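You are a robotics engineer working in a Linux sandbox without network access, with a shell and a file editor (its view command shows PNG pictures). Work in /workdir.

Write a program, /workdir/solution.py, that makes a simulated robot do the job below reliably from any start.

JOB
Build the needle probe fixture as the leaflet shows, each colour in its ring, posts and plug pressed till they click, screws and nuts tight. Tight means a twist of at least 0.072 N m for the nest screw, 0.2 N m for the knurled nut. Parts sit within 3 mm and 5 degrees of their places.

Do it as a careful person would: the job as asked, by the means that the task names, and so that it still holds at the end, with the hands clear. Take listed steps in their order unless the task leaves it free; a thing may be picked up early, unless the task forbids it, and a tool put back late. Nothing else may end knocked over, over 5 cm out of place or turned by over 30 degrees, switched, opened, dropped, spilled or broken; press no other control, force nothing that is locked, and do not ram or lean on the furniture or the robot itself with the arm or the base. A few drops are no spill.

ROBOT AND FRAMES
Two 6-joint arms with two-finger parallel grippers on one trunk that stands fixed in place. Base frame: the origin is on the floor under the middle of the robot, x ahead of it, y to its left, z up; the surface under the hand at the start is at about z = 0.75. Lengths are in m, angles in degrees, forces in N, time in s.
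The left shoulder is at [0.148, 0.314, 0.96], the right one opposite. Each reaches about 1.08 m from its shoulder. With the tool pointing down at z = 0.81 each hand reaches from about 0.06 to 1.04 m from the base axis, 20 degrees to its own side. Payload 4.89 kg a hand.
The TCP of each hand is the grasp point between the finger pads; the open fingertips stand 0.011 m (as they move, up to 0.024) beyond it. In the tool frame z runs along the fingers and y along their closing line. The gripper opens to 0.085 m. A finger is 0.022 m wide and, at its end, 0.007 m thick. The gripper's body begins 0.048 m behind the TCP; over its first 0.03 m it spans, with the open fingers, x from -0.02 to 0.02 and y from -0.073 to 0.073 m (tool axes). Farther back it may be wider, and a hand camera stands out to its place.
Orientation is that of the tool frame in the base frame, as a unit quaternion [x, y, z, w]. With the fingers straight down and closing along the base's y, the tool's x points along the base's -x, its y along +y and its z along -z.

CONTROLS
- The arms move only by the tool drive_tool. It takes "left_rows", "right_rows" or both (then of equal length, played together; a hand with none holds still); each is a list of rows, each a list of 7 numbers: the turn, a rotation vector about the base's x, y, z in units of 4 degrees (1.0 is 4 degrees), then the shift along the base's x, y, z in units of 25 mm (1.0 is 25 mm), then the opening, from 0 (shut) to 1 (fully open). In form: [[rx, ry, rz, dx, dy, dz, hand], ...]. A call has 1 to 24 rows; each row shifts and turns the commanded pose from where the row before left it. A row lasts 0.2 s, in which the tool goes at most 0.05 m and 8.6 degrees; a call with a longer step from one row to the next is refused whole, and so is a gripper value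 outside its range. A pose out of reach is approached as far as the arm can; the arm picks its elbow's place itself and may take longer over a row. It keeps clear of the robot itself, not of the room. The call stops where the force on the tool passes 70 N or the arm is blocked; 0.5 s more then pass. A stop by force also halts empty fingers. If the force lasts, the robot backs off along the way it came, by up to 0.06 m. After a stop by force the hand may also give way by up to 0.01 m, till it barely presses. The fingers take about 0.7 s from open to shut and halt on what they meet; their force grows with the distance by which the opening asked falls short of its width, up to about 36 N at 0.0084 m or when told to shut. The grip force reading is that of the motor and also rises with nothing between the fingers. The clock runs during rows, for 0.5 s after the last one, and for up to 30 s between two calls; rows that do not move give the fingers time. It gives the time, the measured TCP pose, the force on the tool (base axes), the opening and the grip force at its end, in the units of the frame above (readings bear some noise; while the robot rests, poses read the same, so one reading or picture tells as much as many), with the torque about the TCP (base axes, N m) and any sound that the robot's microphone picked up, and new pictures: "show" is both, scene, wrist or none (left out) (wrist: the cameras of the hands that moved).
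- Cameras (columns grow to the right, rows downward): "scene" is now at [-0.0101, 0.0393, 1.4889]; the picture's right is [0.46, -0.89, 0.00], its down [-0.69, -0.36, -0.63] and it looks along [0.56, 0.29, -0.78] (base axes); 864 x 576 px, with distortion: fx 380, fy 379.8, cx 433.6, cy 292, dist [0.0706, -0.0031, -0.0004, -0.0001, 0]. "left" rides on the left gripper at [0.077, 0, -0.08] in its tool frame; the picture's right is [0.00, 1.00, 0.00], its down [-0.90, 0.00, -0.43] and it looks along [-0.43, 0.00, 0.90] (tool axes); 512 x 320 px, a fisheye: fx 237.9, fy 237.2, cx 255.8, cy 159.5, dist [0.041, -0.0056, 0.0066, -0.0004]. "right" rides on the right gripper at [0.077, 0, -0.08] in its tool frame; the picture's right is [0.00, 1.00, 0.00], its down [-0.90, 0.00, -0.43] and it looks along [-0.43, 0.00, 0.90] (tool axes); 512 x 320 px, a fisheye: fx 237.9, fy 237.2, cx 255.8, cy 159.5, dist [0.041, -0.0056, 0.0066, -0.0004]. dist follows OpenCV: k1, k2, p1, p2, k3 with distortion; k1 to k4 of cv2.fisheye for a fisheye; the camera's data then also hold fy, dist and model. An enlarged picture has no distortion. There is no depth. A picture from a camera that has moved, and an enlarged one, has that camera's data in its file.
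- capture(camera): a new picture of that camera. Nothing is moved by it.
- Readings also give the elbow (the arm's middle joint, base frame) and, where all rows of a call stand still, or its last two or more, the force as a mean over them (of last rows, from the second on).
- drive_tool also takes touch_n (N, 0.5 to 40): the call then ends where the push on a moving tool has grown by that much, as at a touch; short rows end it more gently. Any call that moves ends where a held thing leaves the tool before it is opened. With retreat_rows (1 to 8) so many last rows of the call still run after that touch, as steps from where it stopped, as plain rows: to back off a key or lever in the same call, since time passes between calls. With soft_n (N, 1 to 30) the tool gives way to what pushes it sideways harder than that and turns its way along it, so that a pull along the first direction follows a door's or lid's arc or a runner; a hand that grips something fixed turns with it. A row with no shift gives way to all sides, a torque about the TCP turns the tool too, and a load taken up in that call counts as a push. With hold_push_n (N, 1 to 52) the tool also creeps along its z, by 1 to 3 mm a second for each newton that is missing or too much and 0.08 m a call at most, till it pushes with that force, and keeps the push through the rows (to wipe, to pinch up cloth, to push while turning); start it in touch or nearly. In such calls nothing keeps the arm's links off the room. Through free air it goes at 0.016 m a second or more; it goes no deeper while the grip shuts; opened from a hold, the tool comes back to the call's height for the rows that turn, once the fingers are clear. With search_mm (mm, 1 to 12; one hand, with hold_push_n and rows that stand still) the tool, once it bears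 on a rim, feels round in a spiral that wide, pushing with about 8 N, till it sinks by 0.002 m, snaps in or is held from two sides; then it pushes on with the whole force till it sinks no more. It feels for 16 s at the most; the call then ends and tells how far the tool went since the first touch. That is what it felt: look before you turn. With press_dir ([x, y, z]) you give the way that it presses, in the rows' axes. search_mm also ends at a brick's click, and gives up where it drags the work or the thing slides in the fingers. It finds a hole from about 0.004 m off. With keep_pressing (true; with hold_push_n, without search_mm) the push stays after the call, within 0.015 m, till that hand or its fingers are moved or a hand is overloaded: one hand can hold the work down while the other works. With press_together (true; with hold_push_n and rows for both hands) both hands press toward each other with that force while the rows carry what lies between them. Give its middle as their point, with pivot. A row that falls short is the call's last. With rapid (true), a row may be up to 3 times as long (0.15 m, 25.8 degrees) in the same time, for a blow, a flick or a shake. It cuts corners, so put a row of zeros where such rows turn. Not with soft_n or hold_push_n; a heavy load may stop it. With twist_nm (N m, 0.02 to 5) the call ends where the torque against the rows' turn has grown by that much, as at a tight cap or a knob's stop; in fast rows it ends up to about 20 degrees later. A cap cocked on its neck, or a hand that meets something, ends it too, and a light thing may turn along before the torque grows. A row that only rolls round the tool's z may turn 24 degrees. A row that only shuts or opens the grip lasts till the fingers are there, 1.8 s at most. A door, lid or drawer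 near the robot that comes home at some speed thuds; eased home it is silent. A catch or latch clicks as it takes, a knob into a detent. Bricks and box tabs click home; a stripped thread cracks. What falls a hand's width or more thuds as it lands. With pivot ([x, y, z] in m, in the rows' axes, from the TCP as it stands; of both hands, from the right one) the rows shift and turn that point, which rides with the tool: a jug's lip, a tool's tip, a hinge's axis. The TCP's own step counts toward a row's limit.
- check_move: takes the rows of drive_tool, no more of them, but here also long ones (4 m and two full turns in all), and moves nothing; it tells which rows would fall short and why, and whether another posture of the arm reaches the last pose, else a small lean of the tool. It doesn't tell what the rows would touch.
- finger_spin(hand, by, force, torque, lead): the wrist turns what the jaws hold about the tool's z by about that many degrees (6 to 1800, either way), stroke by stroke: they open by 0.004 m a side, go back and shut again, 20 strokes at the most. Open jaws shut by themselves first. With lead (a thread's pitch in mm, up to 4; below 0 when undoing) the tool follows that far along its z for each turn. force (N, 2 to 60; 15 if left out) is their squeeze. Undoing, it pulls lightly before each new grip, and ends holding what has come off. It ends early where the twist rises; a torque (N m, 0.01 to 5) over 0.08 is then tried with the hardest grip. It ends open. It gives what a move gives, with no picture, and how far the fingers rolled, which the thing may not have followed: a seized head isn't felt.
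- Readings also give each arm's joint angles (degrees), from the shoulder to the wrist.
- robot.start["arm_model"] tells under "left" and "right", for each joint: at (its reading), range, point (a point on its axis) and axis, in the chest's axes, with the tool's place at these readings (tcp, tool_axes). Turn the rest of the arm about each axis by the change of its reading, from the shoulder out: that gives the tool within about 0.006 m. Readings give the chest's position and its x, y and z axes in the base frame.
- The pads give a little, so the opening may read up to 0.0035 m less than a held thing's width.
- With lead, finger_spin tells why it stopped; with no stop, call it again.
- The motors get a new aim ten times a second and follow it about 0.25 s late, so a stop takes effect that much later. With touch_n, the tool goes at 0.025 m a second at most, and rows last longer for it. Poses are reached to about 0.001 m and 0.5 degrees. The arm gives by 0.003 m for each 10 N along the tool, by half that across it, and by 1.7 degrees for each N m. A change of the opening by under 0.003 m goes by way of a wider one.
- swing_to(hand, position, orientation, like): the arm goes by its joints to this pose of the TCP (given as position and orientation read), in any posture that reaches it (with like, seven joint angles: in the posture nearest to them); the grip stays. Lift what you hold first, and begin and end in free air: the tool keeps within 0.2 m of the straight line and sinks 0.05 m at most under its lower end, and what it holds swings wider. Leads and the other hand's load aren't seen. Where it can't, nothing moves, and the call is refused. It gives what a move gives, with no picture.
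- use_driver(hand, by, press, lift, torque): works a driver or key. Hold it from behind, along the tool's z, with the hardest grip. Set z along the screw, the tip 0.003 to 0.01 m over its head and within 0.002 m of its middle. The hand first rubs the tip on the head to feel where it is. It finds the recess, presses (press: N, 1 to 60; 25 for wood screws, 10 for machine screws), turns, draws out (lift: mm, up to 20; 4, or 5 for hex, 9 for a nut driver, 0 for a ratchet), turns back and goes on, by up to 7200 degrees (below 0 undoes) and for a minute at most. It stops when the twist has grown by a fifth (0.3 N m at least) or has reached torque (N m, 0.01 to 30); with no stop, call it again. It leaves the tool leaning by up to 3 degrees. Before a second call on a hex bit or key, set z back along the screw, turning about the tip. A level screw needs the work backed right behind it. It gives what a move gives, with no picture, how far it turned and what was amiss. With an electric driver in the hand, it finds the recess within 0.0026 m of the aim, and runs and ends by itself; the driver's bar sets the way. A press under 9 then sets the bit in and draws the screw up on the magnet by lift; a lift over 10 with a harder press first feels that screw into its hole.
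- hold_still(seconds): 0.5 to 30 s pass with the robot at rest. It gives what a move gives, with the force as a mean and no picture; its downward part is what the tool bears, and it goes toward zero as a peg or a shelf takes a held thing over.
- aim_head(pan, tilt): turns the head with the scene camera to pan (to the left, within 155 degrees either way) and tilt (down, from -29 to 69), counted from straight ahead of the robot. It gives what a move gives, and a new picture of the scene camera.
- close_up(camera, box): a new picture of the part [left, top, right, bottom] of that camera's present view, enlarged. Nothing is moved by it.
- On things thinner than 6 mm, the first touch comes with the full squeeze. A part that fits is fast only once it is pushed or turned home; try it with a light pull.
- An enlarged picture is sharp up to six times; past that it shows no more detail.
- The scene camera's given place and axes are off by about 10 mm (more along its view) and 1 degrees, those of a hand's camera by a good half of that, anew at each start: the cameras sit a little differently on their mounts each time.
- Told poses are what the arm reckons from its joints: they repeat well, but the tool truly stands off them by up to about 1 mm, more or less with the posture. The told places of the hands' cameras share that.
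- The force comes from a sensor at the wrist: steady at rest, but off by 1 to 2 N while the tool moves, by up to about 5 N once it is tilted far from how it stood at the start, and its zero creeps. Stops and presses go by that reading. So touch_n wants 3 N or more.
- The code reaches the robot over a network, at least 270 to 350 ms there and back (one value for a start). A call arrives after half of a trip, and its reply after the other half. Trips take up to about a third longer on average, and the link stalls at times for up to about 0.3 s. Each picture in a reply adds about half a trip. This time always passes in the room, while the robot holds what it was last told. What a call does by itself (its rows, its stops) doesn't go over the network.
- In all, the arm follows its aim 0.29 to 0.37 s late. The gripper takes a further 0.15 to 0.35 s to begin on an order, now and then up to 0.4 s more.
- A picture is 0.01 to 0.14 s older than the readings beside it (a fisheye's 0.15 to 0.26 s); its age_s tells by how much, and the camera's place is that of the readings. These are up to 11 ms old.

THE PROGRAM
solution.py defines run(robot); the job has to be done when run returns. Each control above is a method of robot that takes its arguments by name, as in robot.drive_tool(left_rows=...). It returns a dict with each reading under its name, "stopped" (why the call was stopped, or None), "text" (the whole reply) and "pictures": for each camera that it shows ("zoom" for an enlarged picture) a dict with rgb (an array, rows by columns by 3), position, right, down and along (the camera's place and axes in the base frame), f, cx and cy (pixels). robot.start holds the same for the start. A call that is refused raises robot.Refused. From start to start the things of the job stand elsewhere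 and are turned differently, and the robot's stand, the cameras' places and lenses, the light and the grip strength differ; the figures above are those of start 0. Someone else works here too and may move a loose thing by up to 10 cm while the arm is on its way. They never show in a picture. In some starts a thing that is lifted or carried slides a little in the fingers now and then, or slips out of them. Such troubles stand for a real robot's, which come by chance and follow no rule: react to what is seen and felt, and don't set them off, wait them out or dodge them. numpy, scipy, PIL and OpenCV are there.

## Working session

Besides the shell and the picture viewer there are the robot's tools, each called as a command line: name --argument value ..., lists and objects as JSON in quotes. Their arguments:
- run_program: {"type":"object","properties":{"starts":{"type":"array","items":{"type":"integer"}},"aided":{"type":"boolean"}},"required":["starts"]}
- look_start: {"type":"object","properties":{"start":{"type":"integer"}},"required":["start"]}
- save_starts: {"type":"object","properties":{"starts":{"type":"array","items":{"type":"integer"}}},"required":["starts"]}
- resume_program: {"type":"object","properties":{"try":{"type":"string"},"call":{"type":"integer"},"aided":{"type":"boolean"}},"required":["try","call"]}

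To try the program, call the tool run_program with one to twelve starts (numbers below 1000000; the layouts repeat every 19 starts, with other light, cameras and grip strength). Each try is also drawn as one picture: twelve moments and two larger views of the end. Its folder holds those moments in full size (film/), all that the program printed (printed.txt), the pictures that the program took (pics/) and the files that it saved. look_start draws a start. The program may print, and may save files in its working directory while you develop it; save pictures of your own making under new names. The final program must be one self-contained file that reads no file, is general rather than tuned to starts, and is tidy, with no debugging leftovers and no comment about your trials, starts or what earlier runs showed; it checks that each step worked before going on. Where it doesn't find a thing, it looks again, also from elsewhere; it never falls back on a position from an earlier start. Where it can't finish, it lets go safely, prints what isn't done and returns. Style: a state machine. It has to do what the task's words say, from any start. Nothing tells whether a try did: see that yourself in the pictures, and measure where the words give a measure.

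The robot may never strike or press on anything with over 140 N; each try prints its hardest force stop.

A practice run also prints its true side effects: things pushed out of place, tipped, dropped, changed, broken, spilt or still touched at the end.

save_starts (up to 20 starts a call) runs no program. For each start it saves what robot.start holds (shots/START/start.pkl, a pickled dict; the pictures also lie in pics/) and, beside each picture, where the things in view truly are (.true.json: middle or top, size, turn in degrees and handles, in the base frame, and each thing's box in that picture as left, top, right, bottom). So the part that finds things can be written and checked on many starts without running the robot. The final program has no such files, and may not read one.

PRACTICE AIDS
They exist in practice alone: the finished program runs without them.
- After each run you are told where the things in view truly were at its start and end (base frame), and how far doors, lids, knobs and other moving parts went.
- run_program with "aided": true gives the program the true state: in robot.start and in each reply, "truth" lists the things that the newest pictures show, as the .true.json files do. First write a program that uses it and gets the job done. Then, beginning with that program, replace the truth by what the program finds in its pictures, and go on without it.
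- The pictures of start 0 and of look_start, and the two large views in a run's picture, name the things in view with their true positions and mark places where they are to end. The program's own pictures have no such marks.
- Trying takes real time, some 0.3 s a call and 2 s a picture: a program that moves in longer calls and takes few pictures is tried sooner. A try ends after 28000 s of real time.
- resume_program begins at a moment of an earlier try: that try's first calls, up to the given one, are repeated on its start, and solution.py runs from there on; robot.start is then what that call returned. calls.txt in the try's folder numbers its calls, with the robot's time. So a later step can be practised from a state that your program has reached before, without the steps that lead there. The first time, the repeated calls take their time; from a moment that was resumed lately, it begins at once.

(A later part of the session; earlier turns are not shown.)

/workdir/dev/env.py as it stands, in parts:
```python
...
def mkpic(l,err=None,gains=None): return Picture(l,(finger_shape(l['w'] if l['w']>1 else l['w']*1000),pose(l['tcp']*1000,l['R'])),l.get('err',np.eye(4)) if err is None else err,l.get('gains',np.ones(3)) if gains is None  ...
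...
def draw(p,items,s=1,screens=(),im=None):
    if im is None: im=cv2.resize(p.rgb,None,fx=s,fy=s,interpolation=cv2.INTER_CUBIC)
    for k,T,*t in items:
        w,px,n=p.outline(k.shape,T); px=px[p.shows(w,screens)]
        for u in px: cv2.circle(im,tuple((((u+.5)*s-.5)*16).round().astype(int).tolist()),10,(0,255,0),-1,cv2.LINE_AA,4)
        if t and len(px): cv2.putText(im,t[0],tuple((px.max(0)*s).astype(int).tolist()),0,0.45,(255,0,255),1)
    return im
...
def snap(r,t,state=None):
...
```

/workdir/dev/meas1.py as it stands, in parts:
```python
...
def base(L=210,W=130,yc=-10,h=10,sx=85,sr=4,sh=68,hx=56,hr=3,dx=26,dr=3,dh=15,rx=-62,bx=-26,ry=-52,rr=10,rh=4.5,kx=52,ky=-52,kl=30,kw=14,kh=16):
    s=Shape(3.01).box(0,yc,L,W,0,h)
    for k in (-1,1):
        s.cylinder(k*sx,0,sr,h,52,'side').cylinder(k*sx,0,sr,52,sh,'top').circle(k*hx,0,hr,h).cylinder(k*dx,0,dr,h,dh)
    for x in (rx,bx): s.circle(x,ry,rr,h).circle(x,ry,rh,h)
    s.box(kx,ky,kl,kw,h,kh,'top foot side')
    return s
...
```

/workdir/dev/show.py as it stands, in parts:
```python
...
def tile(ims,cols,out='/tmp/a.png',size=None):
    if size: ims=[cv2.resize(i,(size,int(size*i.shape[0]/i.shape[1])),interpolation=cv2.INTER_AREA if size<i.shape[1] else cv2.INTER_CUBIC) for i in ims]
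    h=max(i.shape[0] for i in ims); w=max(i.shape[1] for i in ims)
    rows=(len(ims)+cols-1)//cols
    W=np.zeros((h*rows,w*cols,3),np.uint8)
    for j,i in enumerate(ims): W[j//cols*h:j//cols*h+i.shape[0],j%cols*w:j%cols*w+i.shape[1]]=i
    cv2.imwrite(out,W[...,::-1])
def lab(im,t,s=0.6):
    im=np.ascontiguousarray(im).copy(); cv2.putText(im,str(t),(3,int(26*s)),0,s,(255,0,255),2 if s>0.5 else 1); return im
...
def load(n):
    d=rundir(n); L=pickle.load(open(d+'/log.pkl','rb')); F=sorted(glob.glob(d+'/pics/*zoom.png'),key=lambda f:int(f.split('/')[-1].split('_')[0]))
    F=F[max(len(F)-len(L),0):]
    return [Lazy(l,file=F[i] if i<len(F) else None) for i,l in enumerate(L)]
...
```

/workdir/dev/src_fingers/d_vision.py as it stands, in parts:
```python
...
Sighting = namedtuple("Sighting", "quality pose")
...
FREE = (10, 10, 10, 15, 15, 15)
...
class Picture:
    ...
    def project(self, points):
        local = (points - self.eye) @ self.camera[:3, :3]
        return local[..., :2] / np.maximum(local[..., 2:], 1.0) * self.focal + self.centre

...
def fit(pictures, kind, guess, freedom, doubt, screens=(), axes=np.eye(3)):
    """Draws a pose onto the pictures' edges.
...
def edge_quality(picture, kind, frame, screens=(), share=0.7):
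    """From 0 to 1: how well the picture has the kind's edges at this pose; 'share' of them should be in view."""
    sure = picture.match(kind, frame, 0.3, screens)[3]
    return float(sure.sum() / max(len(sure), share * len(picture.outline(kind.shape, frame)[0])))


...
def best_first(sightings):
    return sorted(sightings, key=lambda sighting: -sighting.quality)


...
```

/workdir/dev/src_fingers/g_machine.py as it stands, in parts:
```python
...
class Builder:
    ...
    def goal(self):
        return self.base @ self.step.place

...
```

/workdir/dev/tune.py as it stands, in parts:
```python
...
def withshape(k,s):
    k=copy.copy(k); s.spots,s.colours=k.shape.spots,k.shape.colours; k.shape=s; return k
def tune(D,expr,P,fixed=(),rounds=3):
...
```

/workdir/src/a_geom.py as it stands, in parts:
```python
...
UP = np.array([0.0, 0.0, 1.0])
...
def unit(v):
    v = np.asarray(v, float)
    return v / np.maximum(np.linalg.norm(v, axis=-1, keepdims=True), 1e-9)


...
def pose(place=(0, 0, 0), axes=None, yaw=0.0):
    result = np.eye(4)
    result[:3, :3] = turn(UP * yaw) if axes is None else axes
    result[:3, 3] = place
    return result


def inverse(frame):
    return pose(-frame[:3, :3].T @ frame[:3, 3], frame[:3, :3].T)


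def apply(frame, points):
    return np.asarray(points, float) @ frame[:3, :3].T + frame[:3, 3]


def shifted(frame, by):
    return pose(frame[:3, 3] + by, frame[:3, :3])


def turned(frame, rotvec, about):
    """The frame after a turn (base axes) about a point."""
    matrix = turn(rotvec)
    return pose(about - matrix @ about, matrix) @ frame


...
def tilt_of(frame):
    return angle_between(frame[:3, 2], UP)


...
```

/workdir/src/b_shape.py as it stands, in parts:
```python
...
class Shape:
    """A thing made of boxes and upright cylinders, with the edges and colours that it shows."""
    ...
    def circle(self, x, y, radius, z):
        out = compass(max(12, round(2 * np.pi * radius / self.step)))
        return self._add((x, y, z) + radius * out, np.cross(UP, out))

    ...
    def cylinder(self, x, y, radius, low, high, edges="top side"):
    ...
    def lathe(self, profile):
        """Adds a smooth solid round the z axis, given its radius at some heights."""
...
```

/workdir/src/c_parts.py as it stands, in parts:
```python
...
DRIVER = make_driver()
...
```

```bash
cd /workdir/dev; cat env.py; cat t1.py; cat p7.py; cat devhook.py 2>/dev/null; ls; cat story.sh tr.sh
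```

```text
import sys,glob,time; sys.path.insert(0,'/workdir/dev')
from show import *
for _f in sorted(glob.glob('/workdir/src/[a-z]_*.py')): exec(compile(open(_f).read(),_f,'exec'))
np.set_printoptions(suppress=True,precision=2,linewidth=200)
class DEV:
    tag=''
    quiet=False
    def say(*a,**k): DEV.quiet or print(*[f'{x:.2f}' if isinstance(x,float) else x for x in a])
    def add(**k): pass
def off(a,b): return np.r_[a[:3,3]-b[:3,3],rotvec_of(a[:3,:3]@b[:3,:3].T)]
def mkpic(l,err=None,gains=None): return Picture(l,(finger_shape(l['w'] if l['w']>1 else l['w']*1000),pose(l['tcp']*1000,l['R'])),l.get('err',np.eye(4)) if err is None else err,l.get('gains',np.ones(3)) if gains is None else gains)
KINDS={k.name:k for k in [DRIVER,BASE,BLOCK,RACK,NEST,BOARD,BRIDGE,SCREW,SLEEVE,NUT,PLUG,*POSTS.values(),*PROBES.values()]}
def draw(p,items,s=1,screens=(),im=None):
    if im is None: im=cv2.resize(p.rgb,None,fx=s,fy=s,interpolation=cv2.INTER_CUBIC)
    for k,T,*t in items:
        w,px,n=p.outline(k.shape,T); px=px[p.shows(w,screens)]
        for u in px: cv2.circle(im,tuple((((u+.5)*s-.5)*16).round().astype(int).tolist()),10,(0,255,0),-1,cv2.LINE_AA,4)
        if t and len(px): cv2.putText(im,t[0],tuple((px.max(0)*s).astype(int).tolist()),0,0.45,(255,0,255),1)
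    return im
def crop(p,k,T,size=200,screens=(),m=1.5):
    c=p.project(k.centre(T)); h=k.radius*p.scale(k.centre(T))*m; s=size/(2*h)
    M=np.array([[s,0,size/2-s*c[0]],[0,s,size/2-s*c[1]]]); im=cv2.warpAffine(p.rgb,M,(size,size),flags=cv2.INTER_CUBIC)
    w,px,n=p.outline(k.shape,T); px=px[p.shows(w,screens)]
    for u in px: cv2.circle(im,tuple(((M@[*u,1])*16).round().astype(int).tolist()),8,(0,255,0),-1,cv2.LINE_AA,4)
    return im
import zlib
def snap(r,t,state=None):
    "a Builder (without robot) as it stood at that time"
    sn=[s for s in data(r)['snaps'] if state is None or s[1]==state]; s=min(sn,key=lambda s:abs(s[0]-t)); d=pickle.loads(zlib.decompress(s[3]))
    b=Builder.__new__(Builder); b.bench=Bench(); b.arm=Arm.__new__(Arm)
    vars(b).update(d['b']); vars(b.bench).update(d['bench']); vars(b.arm).update(d['arm'])
    ts=b.bench.things=[Thing(KINDS[n],p) for n,p,_ in d['things']]
    for t,x in zip(ts,d['things']): t.loose=x[2]
    b.thing=None if d['thing'] is None else ts[d['thing']]; b.fitted={n:ts[i] for n,i in d['fitted'].items()}
    b.plan=d['plan'] and Plan(d['plan'][0],Grip(*d['plan'][1]),*d['plan'][2:]); b.t=s[0]
    b.grip=d.get('grip') and Grip(*d['grip']); b.bench.trails=defaultdict(list,{KINDS[k]:v if isinstance(v,list) else [v] for k,v in d.get('seen',{}).items()})
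    return b
from tune import *
D=[]
def add(l,g,fr,t):
    tool=pose(l['tcp']*1000,l['R']); D.append(dict(t=t,p=mkpic(l),k=DRIVER,g=g,fr=fr,ax=np.c_[unit(np.cross(tool[:3,1],UP)),tool[:3,1],UP] if t!='lie' else np.eye(3),sc=[],tool=tool))
L=load('29_306'); M=load('30_306'); N=load('28_306')
for l in (L[0],N[0],N[1]): add(l,L[0]['pose'],(5,5,.2,.3,.3,3),'lie')
for i in (1,2,3,4): add(L[i],L[i]['guess'],(5,1,5,1,10,1),f'h{i}')
G=inverse(pose(L[4]['tcp']*1000,L[4]['R']))@L[4]['guess']
for i in (1,2): add(M[i],pose(M[i]['tcp']*1000,M[i]['R'])@G,(5,1,5,1,10,1),f'd{i}')
for d in D:
    tool=d['tool']; c=[]
    for a,x in product(range(-4,5,2),(-3,0,3)):
        g=shifted(turned(d['g'],tool[:3,1]*a,apply(tool,(0,0,13))),tool[:3,0]*x) if d['t']!='lie' else shifted(d['g'],d['g'][:3,2]*x)
        T=fit([d['p']],DRIVER,g,d['fr'],1.6,axes=d['ax']); c.append(Sighting(edge_quality(d['p'],DRIVER,T),T))
    s=best_first(c)[0]; print(d['t'],round(s.quality,2),off(s.pose,d['g']),s.pose[:3,3]); d['g']=s.pose
P=dict(t=0,rs=2.5,zb=14,zc=98,rc=13.4,rn=12.4,z1=122,r1=12.7,r2=14.6,r3=16.4,rh=16.7,z2=184,rb=16.8,ze=191)
ex='''Shape(2.5).lathe({t:.5,t+2:1.7,t+6:rs}).cylinder(0,0,rs,6,98,"side").circle(0,0,rs,zb).lathe({zc:7,zc+2:rc-2.4,zc+4:rc-1,zc+6:rc-.3,zc+8:rc,118:rn,z1:r1,130:r2,142:r3,156:rh,170:rh+.1,ze:rb,ze+4:15.3,ze+7:12,ze+10:4}).circle(0,0,r1,z1).circle(0,0,rb,z2)'''
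tune(D,ex,P,fixed=('zb',))
for d in D: print(d['t'],d['T'][:3,3],apply(inverse(d['tool']),d['T'][:3,3]))
b=snap('29_306',212); print('screw',b.goal[:3,3],'floor',b.base[2,3]+21)
k=withshape(DRIVER,eval(ex,globals(),P))
tile([draw(D[i]['p'],[(k,D[i]['T'])]) for i in (0,3,6)],3)
from env import *
L=load(sys.argv[1]); idx=eval(sys.argv[2]) if len(sys.argv)>2 else range(len(L)); S=int(sys.argv[3]) if len(sys.argv)>3 else 384
tile([lab(draw(mkpic(L[i]),[(KINDS[L[i]['kind']],L[i]['pose'])] if 'kind' in L[i] else [],S/512),f"{i} {L[i]['tag']}",.5) for i in idx],1536//S)
_res.py
bases.py
build.py
c1.py
cap.py
col1.py
collect.py
d1.py
d2.py
d3.py
devlib.py
drop.py
e1.py
ed.py
env.py
f1.py
f2.py
f3.py
g1.py
h1.py
ih2.py
ih3.py
inhand.py
lib0.py
lib1.py
m1.py
meas0.py
meas1.py
meas2.py
mont.py
n1.py
n2.py
n3.py
p1.py
p2.py
p3.py
p4.py
p5.py
p6.py
p7.py
rebuild.py
rect0.py
resume.py
s1.py
s2.py
see.py
show.py
skip.py
spoil.py
src_fingers
story.sh
strokes.py
surveys.py
t1.py
t2.py
t3.py
tr.sh
truth.py
tune.py
v1.py
v2.py
x0.py
x1.py
x2.py
x3.py
x4.py
for d in "$@"; do echo "== $d"; grep -E "^[0-9]+ (PLACE .*Dropped|[A-Z_]+ .*(Blocked|Refused|Dropped)|found|no plan|grasp failed|GAVE|cannot|put back|LAY_DOWN|  gone|  felt|  seen 0\.[0-2]|  in hand [a-z ]+ 0\.[0-2]|  fitted .*False|  press False)" /workdir/runs/$d/trace.txt | sed -E 's/([0-9])\.[0-9]*([] ])/\1\2/g; s/ +/ /g; s/PLACE //; s/Dropped\(.mine.\)/DROP/' | cut -c1-70 | tr '\n' ';'; echo; done
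awk -v a=$2 -v b=$3 '$1>=a && $1<=b' /workdir/runs/$1/trace.txt | sed -E 's/ +/ /g; s/ M\[[^]]*\]//; s/; cmd now.*//; s/stopped in row/row/' | grep -vE "${4:-zzz}" | cut -c1-${5:-150}
```

```bash
cd /workdir/dev; cat devlib.py; cat tune.py; cat drop.py; cat cap.py; cat /workdir/runs/030*/notes.txt | cut -c1-400; cat /workdir/runs/029*/notes.txt | cut -c1-300
```

```text
import pickle, zlib, base64, time, traceback
class Dev:
    def __init__(s): s.log=[]; s.tag=''; s.t=0; s.t0=time.time(); s.c0=time.process_time(); s.f=open('trace.txt','w'); s.n=0; s.truth=None; s.data={}; s.notes=[]
    def say(s,*a,loud=False):
        with np.printoptions(suppress=True,precision=1,linewidth=200):
            line=f"{s.t:.0f} "+' '.join(f'{x:.2f}' if isinstance(x,float) else str(x) for x in a)
        s.f.write(line+'\n'); s.f.flush()
        if loud: s.notes.append(line)
    def reply(s,arm,r):
        s.t=r['time_s']; s.n+=1
        extra=[l for l in r['text'].split('\n') if l and not l.startswith(('left_','right_','chest','head','time_s','left joints','right joints','stops so far'))] if s.n>1 else ''
        y,l=heading(arm.tool)
        s.say('     .',arm.tool[:3,3],f"y{y:.0f} l{np.linalg.norm(l):.0f} w{arm.width:.1f} g{r['left_grasp_force']} F{r['left_contact_force']} M{r['left_moment']}",' '.join(extra).replace('(left hand)','').replace('the force on the tool changed by as much as was asked','TOUCH').replace('the commanded pose','cmd')[:300])
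    def picture(s,arm,r):
        p=r['pictures']['zoom']; s.truth=r.get('truth')
        s.log.append(dict(p,rgb=None,tcp=arm.tool[:3,3]/1000,R=arm.tool[:3,:3],w=arm.width,tag=s.tag,truth=s.truth,err=arm.mount_error,gains=arm.gains,t=s.t,
                          things=[(t.kind.name,t.pose,t.loose) for t in s.bench.things] if hasattr(s,'bench') else []))
        s.say('   pic',len(s.log)-1,s.tag)
    def snap(s,b,state):
        ts=b.bench.things; ix=lambda t: ts.index(t) if t in ts else None
        d=dict(t=s.t,state=state.name,things=[(t.kind.name,t.pose,t.loose) for t in ts],thing=ix(b.thing),fitted={n:ix(t) for n,t in b.fitted.items()},
               plan=b.plan and (b.plan[0],tuple(b.plan[1]),*b.plan[2:]),
               b={k:v for k,v in vars(b).items() if k not in('robot','arm','bench','pictures','thing','fitted','plan','grip')},grip=b.grip and tuple(b.grip),seen={k.name:list(v) for k,v in b.bench.trails.items()},
               bench={k:v for k,v in vars(b.bench).items() if k not in('things','trails')},
               arm={k:v for k,v in vars(b.arm).items() if k not in('robot','lens')},lens=dict(b.arm.lens,rgb=np.zeros((320,512,0))))
        s.data.setdefault('snaps',[]).append((s.t,state.name,b.number,zlib.compress(pickle.dumps(d))))
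    def add(s,**k): s.log[-1].update(k)
    def spoil(s,b,t): return t
    def dump(s):
        pickle.dump(s.log,open('log.pkl','wb')); pickle.dump(s.data,open('data.pkl','wb'))
        open('notes.txt','w').write('\n'.join(s.notes)+'\n'); print(f'sim {s.t:.0f} real {time.time()-s.t0:.0f} cpu {time.process_time()-s.c0:.0f}')
DEV=Dev()
def off(a,b):
    "pose a relative to b: shift (base axes) and rotvec"
    return np.r_[a[:3,3]-b[:3,3],rotvec_of(a[:3,:3]@b[:3,:3].T)]
KINDS={k.name:k for k in [DRIVER,BASE,BLOCK,RACK,NEST,BOARD,BRIDGE,SCREW,SLEEVE,NUT,PLUG,*POSTS.values(),*PROBES.values()]}
def restore(robot,blob):
    d=pickle.loads(zlib.decompress(base64.b64decode(blob)))
    class R: start=dict(robot.start,pictures={'left':d['lens']})
    b=Builder(R); b.robot=b.arm.robot=robot
    vars(b).update(d['b']); vars(b.bench).update(d['bench']); vars(b.arm).update(d['arm'])
    ts=b.bench.things=[Thing(KINDS[n],p) for n,p,_ in d['things']]
    for t,x in zip(ts,d['things']): t.loose=x[2]
    b.thing=None if d['thing'] is None else ts[d['thing']]; b.fitted={n:ts[i] for n,i in d['fitted'].items()}
    b.plan=d['plan'] and Plan(d['plan'][0],Grip(*d['plan'][1]),*d['plan'][2:])
    b.grip=d['grip'] and Grip(*d['grip']); b.bench.trails=defaultdict(list,{KINDS[k]:v if isinstance(v,list) else [v] for k,v in d['seen'].items()})
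    DEV.first=State[d['state']]
    return b
_run=run
def run(robot):
    try: _run(robot)
    except BaseException: DEV.say(traceback.format_exc()[-500:],loud=True)
    finally: DEV.dump()
from env import *
import copy
DEV.quiet=True
def screens_of(l,kind,frame):
    return [(KINDS[n].shape,T) for n,T,_ in l['things'] if not (n==kind.name and (np.linalg.norm(T[:3,3]-frame[:3,3])<12))]
def dataset(runs,test,most=14):
    out={'APP':[],'PLA':[],'CHE':[]}
    for r in runs:
        L=load(r)
        for i,l in enumerate(L):
            t=l['tag'][:3]
            if t in out and l['file'] and test(l.get('kind','')) and tilt_of(l['guess'])<1.5 and l['q']>.3:
                if t=='PLA' and L[i-1]['tag'][:3]!='APP': continue
                out[t].append((r,i,l))
    D=[]
    for t,v in out.items():
        for r,i,l in [v[j] for j in sorted(set(np.linspace(0,len(v)-1,most).astype(int)))] if v else []:
            k=KINDS[l['kind']]
            D.append(dict(id=f'{r}:{i}',t=t,p=mkpic(l),k=k,g=l['guess'],fr={'APP':STANDING,'PLA':STEADY,'CHE':(.4,.4,3 if k in (NUT,SCREW) else .3,.5,.5,.5)}[t],ax=l['R'] if t=='PLA' else np.eye(3),sc=[] if t=='PLA' else screens_of(l,k,l['guess'])))
            if t=='CHE' and k in (NUT,SCREW): D[-1]['g']=shifted(l['guess'],UP*(l['pose'][2,3]-l['guess'][2,3]))
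    return D
def withshape(k,s):
    k=copy.copy(k); s.spots,s.colours=k.shape.spots,k.shape.colours; k.shape=s; return k
def tune(D,expr,P,fixed=(),rounds=3):
    mk=lambda P: eval(expr,globals(),P)
    for it in range(rounds):
        for d in D: d['T']=fit([d['p']],withshape(d['k'],mk(P)),d['g'],d['fr'],1.2,d['sc'],d['ax'])
        def score(P,doubt=.25):
            s=mk(P); return np.mean([np.sum(x:=d['p'].match(withshape(d['k'],s),d['T'],doubt)[3])/max(len(x),1) for d in D])
        best=score(P)
        if it==0: print('start',round(best,3))
        for n in P:
            if n in fixed: continue
            for st in ((.4,.15),(.15,.06),(.06,))[it]:
                for sg in (1,-1):
                    while (s:=score({**P,n:P[n]+sg*st}))>best+2e-4: best=s; P[n]+=sg*st
        print(round(best,3),{n:round(v,2) for n,v in P.items()})
if __name__=='__main__':
    R=['18_3','18_7','18_11','18_18']; w=sys.argv[1]
    if w=='probe': tune(dataset(R,lambda n:'probe' in n),'Shape(1.2).cylinder(0,0,r,z0,z1,"top side foot").cylinder(0,0,r2,z1,z2,"top").cylinder(0,0,r3,z2,z3,"top").circle(0,0,r4,z3).cylinder(0,0,rb,zb,z0,"side foot").cylinder(0,0,rn,1,zb,"side")',dict(r=6,z0=32,z1=52,r2=5,z2=53,r3=2.5,z3=54,r4=1.6,rb=3,zb=12,rn=.8))
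    if w=='sleeve': tune(dataset(R,lambda n:'sleeve' in n),'Shape(1.5).cylinder(0,0,r,z0,z1,"top side foot").circle(0,0,r2,z1)',dict(r=9,z0=0,z1=30,r2=4.5))
    if w=='nut': tune(dataset(R,lambda n:'nut' in n),'Shape(1.5).cylinder(0,0,r,z0,z1,"top side foot").circle(0,0,r2,z1).cylinder(0,0,r3,0,z0,"side foot")',dict(r=12.3,z0=4,z1=14,r2=4.4,r3=8))
    if w=='post': tune(dataset(R,lambda n:'post' in n),'Shape(1.2).cylinder(0,0,r,z0,z1,"top side foot").circle(0,0,r2,z1).cylinder(0,0,r3,0,z0,"side")',dict(r=7.15,z0=8,z1=30,r2=2,r3=2.9))
    if w=='screw': tune(dataset(R+['12_0','12_1'],lambda n:'screw' in n),'Shape(0.8).cylinder(0,0,r,z0,z1,"top side foot").cylinder(0,0,r2,z1,z2,"top").circle(0,0,r4,z2).cylinder(0,0,r3,z3,z0,"side foot")',dict(r=4.46,z0=12,z1=15.1,r2=3.55,z2=16,r3=2.48,z3=.4,r4=2.8))
    if w=='plug': tune(dataset(R,lambda n:'plug' in n),'Shape(1.5).box(0,0,a,b,z0,z1,"side foot").box(0,0,a2,b2,z1,z2,"top").box(0,0,a3,b3,0,z0,"side foot")',dict(a=31.7,b=13.9,z0=6,z1=22.8,a2=31,b2=13.2,z2=23.5,a3=24,b3=8))
# practice only: lets go of parts on the way, to exercise the recovery
_place=Builder.place
def _drop_place(b,done=set()):
    h=int(b.robot.start['left_position'][0]*1e4)+int(b.robot.start['pictures']['scene']['f']*100)
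    if b.number not in done and not b.aside and DROPS(b.number,h):
        done.add(b.number); rng=np.random.default_rng(h+b.number); arm=b.arm
        P=[arm.aim]*2+path(arm.aim,raised(b.plan.goal@b.grip.tool,arm.load),30); n=int(rng.uniform(0,1)*max(len(P)-4,1))
        P=(P+[P[-1]]*3)[:n+7]; w=arm.width+4; arm.load,arm.load_width=(),None
        arm.play(P,[0]*n+[w]*(len(P)-n)); raise Dropped('mine')
    return _place(b)
Builder.place=_drop_place
_build=Builder.build
def _go_on(b):
    while True:
        _build(b)
        if b.number in b.fitted or not b.bench.things or b.step.kind in (NEST,BRIDGE,SLEEVE): break
        DEV.say('GAVE UP',b.number,b.step.kind.name,loud=True); b.put_back()
        b.fitted[b.number]=t=Thing(SCREW,b.base@pose((0,0,-30))); t.loose=False; b.bench.things.append(t); DEV.first=State.CHOOSE
Builder.build=_go_on
MOST_TRIES=9
DROPS=lambda n,h: n in (2,5,8,9,11,14,17,18) or n==(0,3,6)[h%3]
_snap=DEV.snap
def _cap(b,state):
    _snap(b,state)
    if time.time()-DEV.t0>CAP: raise SystemExit('time cap')
DEV.snap=_cap
CAP=2000
214 [([0.78, 0.406, 0.77], 142.0), ([0.678, 0.323, 0.758], 55.0)]
271 driver [778.8 402.8 959.3] -114.65 [ 0.7 -0.4  0. ] 31.90 ['time_s: 270.7', 'turned: 688.0']
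271 [([0.78, 0.406, 0.769], 150.0), ([0.678, 0.323, 0.758], 55.0)]
321 driver [779.5 403.4 952.2] 23.90 [ 0.5 -0.6  0. ] 31.90 ['time_s: 320.9', 'turned: 781.0', 'stopped: the twist has grown']
321 [([0.78, 0.406, 0.767], 111.0), ([0.678, 0.323, 0.758], 55.0)]
323 [([0.78, 0.406, 0.767], 111.0), ([0.678, 0.323, 0.758], 55.0)]
176 seen 0.53 [ 5.1  0.9  0.  -0.   0.   2.2]
190 State.PLACE 33.50
202 touch 5.10
207 swivel 31.90 
212 TURN_SCREW screw Refused('null is not a number from 0 to 20') [782.  405.  965.9]
212 put back screwdriver
244 GRASP screw Dropped() [780.6 405.  819.9]
254 seen 0.12 [ 6.5  7.7  0.   0.  -0.  -0.3]
269 State.PLACE 31.60
283 touch -10.90
287 swivel 31.30 
292 TURN_SCREW screw Refused('null is not a number from 0 to 20') [780.4 405.6 945. ]
292 put back screwdriver
333 GRASP screw Dropped() [780.5 406.7 819.3]
343 seen 0.13 [ 8.5  7.1  0.   0.  -0.   0.8]
358 State.PLACE 31.60
372 touch -11.20
376 swivel 31.60 
381 TURN_SCREW screw Refused('null is not a number from 0 to 20') [780.7 405.8 945.3]
381 put back screwdriver
422 GRASP screw Dropped() [780.2 405.5 822.6]
431 seen 0.13 [10.   7.2  0.   0.   0.   1.6]
447 State.PLACE 31.90
461 touch -11.50
466 swivel 31.90 
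471 TURN_SCREW screw Refused('null is not a number from 0 to 20') [778.7 406.7 944.2]
471 put back screwdriver
511 GRASP screw Dropped() [779.  406.3 823.7]
521 seen 0.12 [10.7  6.4  0.   0.  -0.   1.9]
536 State.PLACE 30.40
538 TURN_SCREW screw Dropped() [918.8 251.8 868.8]
556 GRASP screw Dropped() [777.7 405.5 822.8]
566 seen 0.00 [ 3.5 -0.   0.  -0.  -0.   1.4]
577 grasp failed screwdriver 0.32 27.30
580 State.CHOOSE 47.10
593 touch -11.43
598 swivel 47.70 
603 TURN_SCREW screw Refused('null is not a number from 0 to 20') [782.4 402.9 807.1]
603 put back screwdriver
621   base 0.40 [-0.9  2.   0.   0.   0.   0.6]
626   base 0.79 [-1.2  9.4  0.   0.   0.   0.5]
631   seen 0.13 [1.5 2.4 0.  0.  0.  0. ]
659   seat screw 14.97
661   seat screw 14.87
670   seat screw 14.68
687   felt 3.58
689   seat screw 3.98
690   seat screw 3.78
700 seen 0.00 [ 3.7  0.1  0.   0.  -0.   1.5]
711 grasp failed screwdriver -0.08 27.30
714 State.CHOOSE 47.10
728 touch -7.32
732 swivel 48.40 
737 TURN_SCREW screw Blocked() [780.1 409.4 813.5]
737 put back screwdriver
754   base 0.54 [0.6 3.5 0.  0.  0.  0. ]
760   base 0.79 [0.8 6.9 0.  0.  0.  0.2]
```

```bash
cd /workdir/dev; cat show.py; cat > t2.py <<'EOF'
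from env import *
L=load('29_306'); M=load('30_306'); N=load('28_306')
tile([lab(l['rgb'].copy(),f"{l['tag']}",.5) for l in (L[0],L[1],L[2],L[3],M[0],M[2])],3)
for l in (L[0],L[1],L[2],L[3],L[4],L[5],M[0],M[1],M[2],M[3]): print(l['tag'],l['tcp']*1000,l['rgb'].shape,l['f'])
EOF
python3 t2.py
```

```text
import pickle,sys,glob,numpy as np,cv2
def tile(ims,cols,out='/tmp/a.png',size=None):
    if size: ims=[cv2.resize(i,(size,int(size*i.shape[0]/i.shape[1])),interpolation=cv2.INTER_AREA if size<i.shape[1] else cv2.INTER_CUBIC) for i in ims]
    h=max(i.shape[0] for i in ims); w=max(i.shape[1] for i in ims)
    rows=(len(ims)+cols-1)//cols
    W=np.zeros((h*rows,w*cols,3),np.uint8)
    for j,i in enumerate(ims): W[j//cols*h:j//cols*h+i.shape[0],j%cols*w:j%cols*w+i.shape[1]]=i
    cv2.imwrite(out,W[...,::-1])
def lab(im,t,s=0.6):
    im=np.ascontiguousarray(im).copy(); cv2.putText(im,str(t),(3,int(26*s)),0,s,(255,0,255),2 if s>0.5 else 1); return im
def rundir(n):
    n=str(n); a,_,b=n.partition('_')
    return sorted(glob.glob(f'/workdir/runs/{int(a):03d}_'+('start'+b.replace('start','') if b else '*')))[0]
class Lazy(dict):
    def __getitem__(s,k):
        if k=='rgb' and dict.get(s,'rgb') is None: return cv2.imread(s['file'])[...,::-1].copy()
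        return dict.__getitem__(s,k)
def load(n):
    d=rundir(n); L=pickle.load(open(d+'/log.pkl','rb')); F=sorted(glob.glob(d+'/pics/*zoom.png'),key=lambda f:int(f.split('/')[-1].split('_')[0]))
    F=F[max(len(F)-len(L),0):]
    return [Lazy(l,file=F[i] if i<len(F) else None) for i,l in enumerate(L)]
def data(n): return pickle.load(open(rundir(n)+'/data.pkl','rb'))
if __name__=='__main__':
    L=load(sys.argv[1]); idx=eval(sys.argv[2]) if sys.argv[2]!='all' else range(len(L))
    tile([lab(L[i]['rgb'],f"{i} {L[i]['tag']}") for i in idx],int(sys.argv[3]),size=int(sys.argv[4]))
TURN_SCREW screw [918.7 251.5 867.3] (512, 512, 3) 423.9
lifted [919.5 251.4 869.5] (512, 512, 3) 403.0
touch [771.3 348.4 949.1] (512, 512, 3) 403.0
swivelled [781.9 348.2 951.9] (512, 512, 3) 577.1
up [781.6 348.  963.3] (512, 512, 3) 577.1
over [782.  405.  965.9] (512, 512, 3) 577.1
over [777.6 404.6 965.8] (512, 512, 3) 1345.4
driven [778.8 402.8 959.3] (512, 512, 3) 1343.6
driven [779.5 403.4 952.2] (512, 512, 3) 1347.3
up [779.3 403.7 962.2] (512, 512, 3) 1341.7
```

View /tmp/a.png

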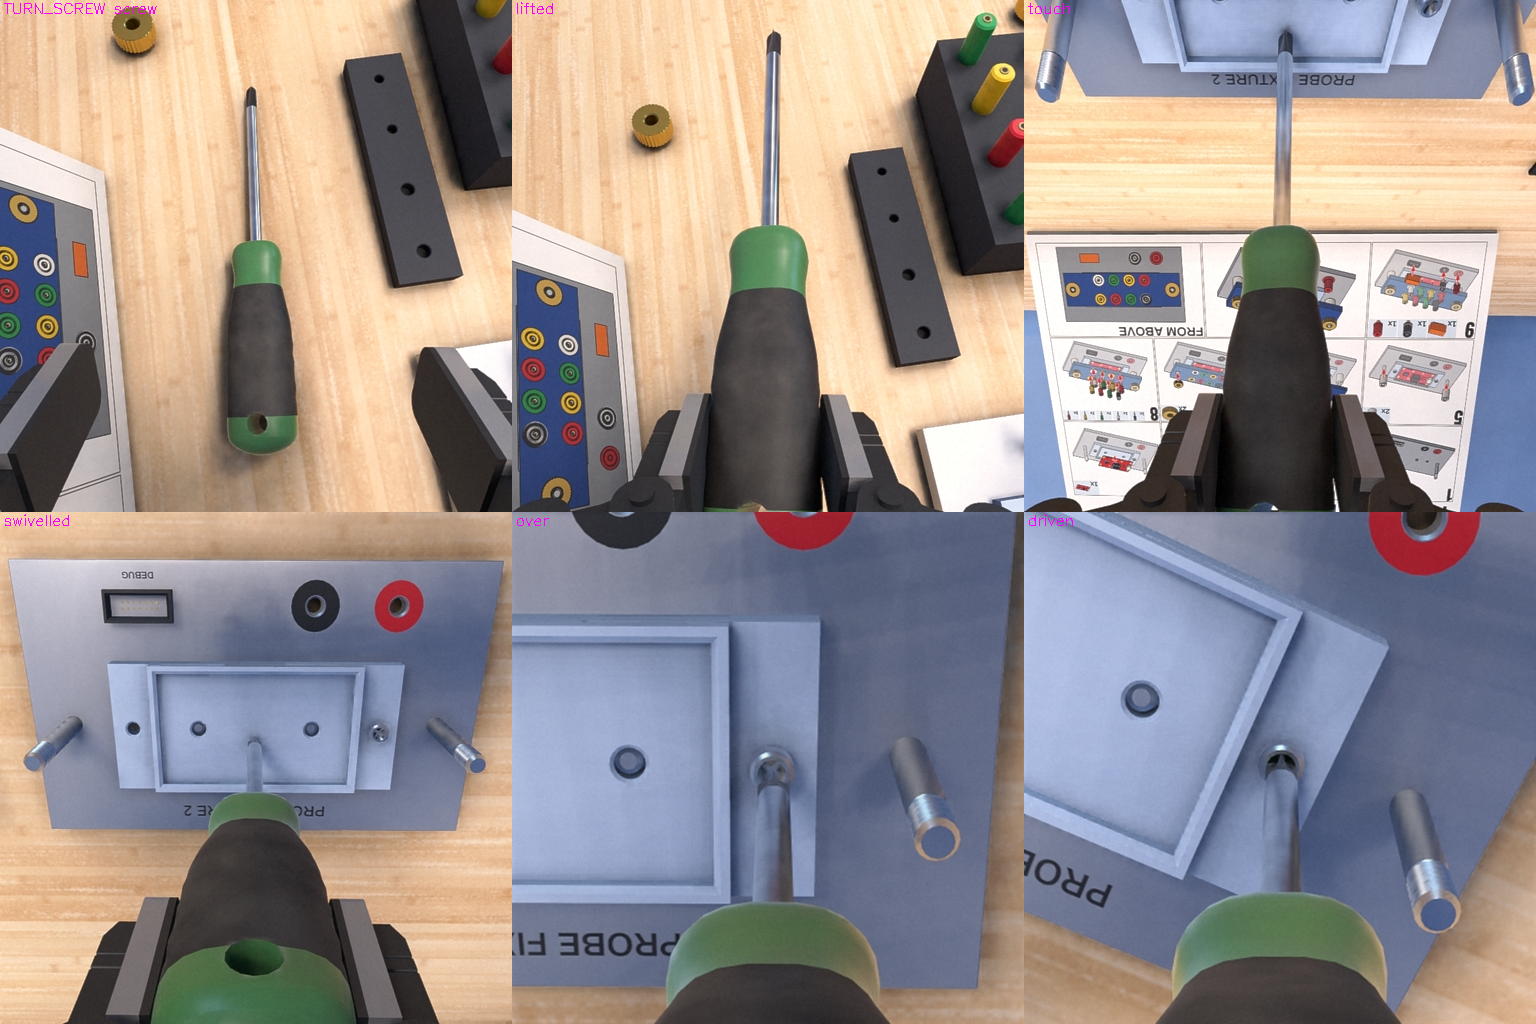

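```bash
cd /workdir/dev; cat > t1.py <<'EOF'
from tune import *
D=[]
def add(l,g,fr,t):
    tool=pose(l['tcp']*1000,l['R']); D.append(dict(t=t,p=mkpic(l),k=DRIVER,g=g,fr=fr,ax=np.c_[unit(np.cross(tool[:3,1],UP)),tool[:3,1],UP] if t!='lie' else np.eye(3),sc=[],tool=tool))
L=load('29_306'); M=load('30_306'); N=load('28_306')
b=snap('29_306',212); floor=b.base[2,3]+21; print('screw',b.goal[:3,3],'floor',floor)
for l in (L[0],N[0],N[1]): add(l,L[0]['pose'],(5,5,.2,1,1,3),'lie')
for i in (2,3): g=L[i]['guess']; add(L[i],shifted(g,UP*(floor-g[2,3])),(5,1,.05,1,10,1),f'h{i}')
G=inverse(pose(L[3]['tcp']*1000,L[3]['R']))@D[-1]['g']
for l,t in ((L[4],'h4'),(M[0],'d0'),(M[1],'d1'),(M[2],'d2')): add(l,pose(l['tcp']*1000,l['R'])@G,(5,1,.05,1,10,1),t)
P=dict(t=0,r0=1.7,zt=6,rs=2.87,zb=10,zc=101,rc=13.34,rn=12.0,z1=125,r1=12.7,r2=14.35,r3=16.25,rh=16.64,z2=187,rb=16.74,ze=193)
ex='''Shape(2.5).lathe({t:.5,t+2:r0,t+zt:rs}).cylinder(0,0,rs,zt,zc,"side").circle(0,0,rs,zb).lathe({zc:7,zc+2:rc-2.4,zc+4:rc-1,zc+6:rc-.3,zc+8:rc,z1-4:rn,z1:r1,z1+8:r2,z1+20:r3,z1+34:rh,z1+48:rh+.1,ze:rb,ze+4:15.3,ze+7:12,ze+10:4}).circle(0,0,r1,z1).circle(0,0,rb,z2)'''
for dz in (-3,0,1.5,3):
  Q={**P,**{n:P[n]+dz for n in ('zc','z1','z2','ze')}}; k=withshape(DRIVER,eval(ex,globals(),Q)); out=[]
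  for d in D:
    tool=d['tool']; c=[]
    for a,x in product(range(-4,5,2),(-3,0,3)):
        g=shifted(turned(d['g'],tool[:3,1]*a,apply(tool,(0,0,13))),d['ax'][:,0]*x) if d['t']!='lie' else shifted(d['g'],d['g'][:3,2]*(x+a/3))
        T=fit([d['p']],k,g,d['fr'],1.6,axes=d['ax']); c.append(Sighting(edge_quality(d['p'],k,T),T))
    s=best_first(c)[0]; out.append(f"{d['t']} {s.quality:.2f}"); d[dz]=s.pose
  print(dz,out)
for d in D: d['g']=d[0]
tune(D,ex,P,fixed=('t',))
for d in D: print(d['t'],d['T'][:3,3],apply(inverse(d['tool']),d['T'][:3,3]),tilt_of(d['T']),apply(inverse(d['T']),apply(d['tool'],(0,0,13))))
k=withshape(DRIVER,eval(ex,globals(),P))
tile([draw(D[i]['p'],[(k,D[i]['T'])]) for i in (0,1,3,4,6,8)],3)
EOF
time python3 t1.py
```

```text
screw [780.73 405.07 759.  ] floor 770.995074971468
-3 ['lie 0.55', 'lie 0.40', 'lie 0.59', 'h2 0.55', 'h3 0.57', 'h4 0.63', 'd0 0.57', 'd1 0.61', 'd2 0.55']
0 ['lie 0.55', 'lie 0.40', 'lie 0.58', 'h2 0.62', 'h3 0.57', 'h4 0.65', 'd0 0.58', 'd1 0.62', 'd2 0.57']
1.5 ['lie 0.53', 'lie 0.41', 'lie 0.58', 'h2 0.63', 'h3 0.57', 'h4 0.62', 'd0 0.59', 'd1 0.62', 'd2 0.58']
3 ['lie 0.53', 'lie 0.39', 'lie 0.58', 'h2 0.60', 'h3 0.54', 'h4 0.62', 'd0 0.59', 'd1 0.62', 'd2 0.58']
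start 0.594
0.601 {'t': 0, 'r0': 1.45, 'zt': 6.25, 'rs': 3.02, 'zb': 10.4, 'zc': 101.15, 'rc': 13.34, 'rn': 12.0, 'z1': 125, 'r1': 12.7, 'r2': 14.35, 'r3': 16.25, 'rh': 16.64, 'z2': 187, 'rb': 16.74, 'ze': 192.85}
0.608 {'t': 0, 'r0': 1.45, 'zt': 6.25, 'rs': 3.02, 'zb': 10.4, 'zc': 101.21, 'rc': 13.4, 'rn': 12.0, 'z1': 125, 'r1': 12.7, 'r2': 14.35, 'r3': 16.25, 'rh': 16.64, 'z2': 187, 'rb': 16.74, 'ze': 192.85}
0.609 {'t': 0, 'r0': 1.45, 'zt': 6.19, 'rs': 3.02, 'zb': 10.4, 'zc': 101.27, 'rc': 13.4, 'rn': 12.0, 'z1': 125, 'r1': 12.7, 'r2': 14.35, 'r3': 16.25, 'rh': 16.64, 'z2': 187, 'rb': 16.74, 'ze': 192.85}
lie [896.19  78.37 768.22] [ 70.06  -5.   188.05] 90.93469537105406 [-91.82  -1.5  164.75]
lie [894.92  76.5  768.63] [  39.58 -101.4   135.67] 91.00797997864554 [-130.04   -0.34   99.94]
lie [892.62  77.94 765.65] [  51.24 -150.49  119.06] 89.43751140164552 [-112.22   -7.18  154.52]
h2 [793.84 349.99 771.25] [121.87   2.61 131.46] 2.446184337356605 [ -5.48  -0.19 169.89]
h3 [784.73 349.01 771.28] [ -1.02   0.09 180.65] 1.6552930157873158 [  2.13  -0.38 167.63]
h4 [784.45 348.4  782.55] [ -2.13  -0.31 180.76] 1.8565358242776604 [  2.63  -0.25 167.75]
d0 [782.17 405.71 785.04] [ -3.85   0.4  180.78] 2.6427119048350662 [  3.2   -0.52 167.79]
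d1 [779.86 402.78 778.41] [ -1.99   0.71 180.88] 1.1816135084078907 [  3.66  -0.39 167.86]
d2 [780.01 404.82 771.31] [  1.3    0.48 180.9 ] 0.8905945291467818 [  1.7   -0.62 167.89]
real	0m27.898s
user	0m27.851s
sys	0m0.179s
```

View /tmp/a.png

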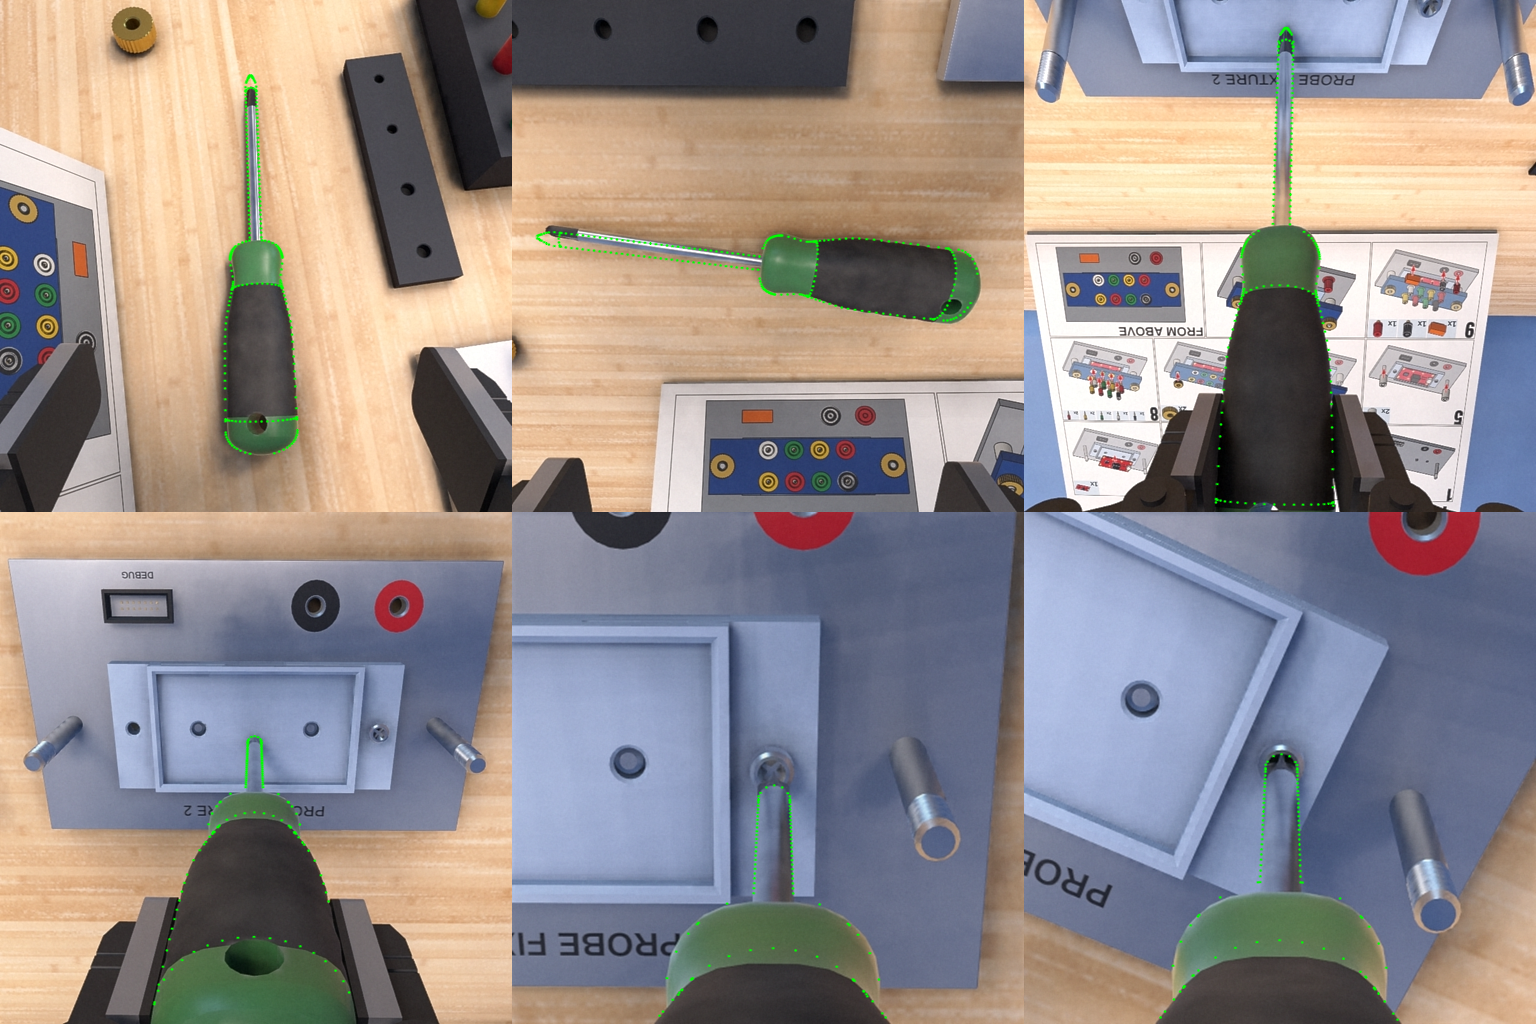

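```bash
cd /workdir/dev; cat > t2.py <<'EOF'
from tune import *
L=load('29_306'); M=load('30_306'); N=load('28_306')
P=dict(t=0,r0=1.5,zt=6,rs=3,zb=10,zc=101.2,rc=13.4,rn=12.0,z1=125,r1=12.7,r2=14.35,r3=16.25,rh=16.64,z2=187,rb=16.74,ze=192.85)
ex='''Shape(2.5).lathe({t:.5,t+2:r0,t+zt:rs}).cylinder(0,0,rs,t+zt,zc,"side").circle(0,0,rs,t+zb).lathe({zc:7,zc+2:rc-2.4,zc+4:rc-1,zc+6:rc-.3,zc+8:rc,z1-4:rn,z1:r1,z1+8:r2,z1+20:r3,z1+34:rh,z1+48:rh+.1,ze:rb,ze+4:15.3,ze+7:12,ze+10:4}).circle(0,0,r1,z1).circle(0,0,rb,z2)'''
ps=[mkpic(l) for l in (L[0],N[0],N[1])]
print([l['tag'] for l in N])
best=None
for t in (0,2,3,4,5,6,7,8):
    k=withshape(DRIVER,eval(ex,globals(),{**P,'t':t})); g=L[0]['pose']; c=[]
    for x in (-6,-3,0):
        T=fit(ps,k,shifted(g,g[:3,2]*x),FREE,2.5); c.append(Sighting(np.mean([edge_quality(p,k,T) for p in ps]),T))
    s=best_first(c)[0]; print(t,round(s.quality,3),s.pose[:3,3],tilt_of(s.pose),apply(s.pose,(0,0,170)))
    if best is None or s.quality>best[0]: best=(s.quality,k,s.pose)
ims=[]
for p in ps:
    c=p.project(apply(best[2],(0,0,10))); im=draw(p,[(best[1],best[2])],5); x,y=(c*5).astype(int); im=np.pad(im,((200,200),(200,200),(0,0))); ims.append(im[y:y+400,x:x+400])
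for l,c in ((L[1],(261,42)),(L[2],(262,42)),(L[3],(254,230)),(L[4],(254,230)),(L[5],(254,230))):
    im=np.pad(cv2.resize(l['rgb'],None,fx=6,fy=6,interpolation=cv2.INTER_CUBIC),((200,200),(200,200),(0,0))); ims.append(im[c[1]*6:c[1]*6+400,c[0]*6:c[0]*6+400])
tile(ims,4)
EOF
time python3 t2.py
```

```text
['TURN_SCREW screw', 'TURN_SCREW screw', 'TURN_SCREW screw']
0 0.554 [895.9   77.4  757.81] 87.19262638063493 [916.28 245.97 766.13]
2 0.537 [895.88  77.28 759.48] 87.84479662852765 [916.28 245.93 765.87]
3 0.534 [895.99  77.32 758.85] 87.58468770053811 [916.26 245.96 766.01]
4 0.548 [896.05  77.46 757.33] 86.98802575764486 [916.24 246.02 766.26]
5 0.551 [895.98  77.4  757.69] 87.1326046893046 [916.26 245.97 766.19]
6 0.558 [895.92  77.47 757.22] 86.95701880787831 [916.27 246.   766.24]
7 0.55 [895.87  77.41 757.77] 87.17168721784425 [916.29 245.97 766.16]
8 0.543 [895.93  77.36 758.45] 87.42945951846727 [916.28 245.96 766.07]
real	0m5.876s
user	0m5.679s
sys	0m0.422s
```

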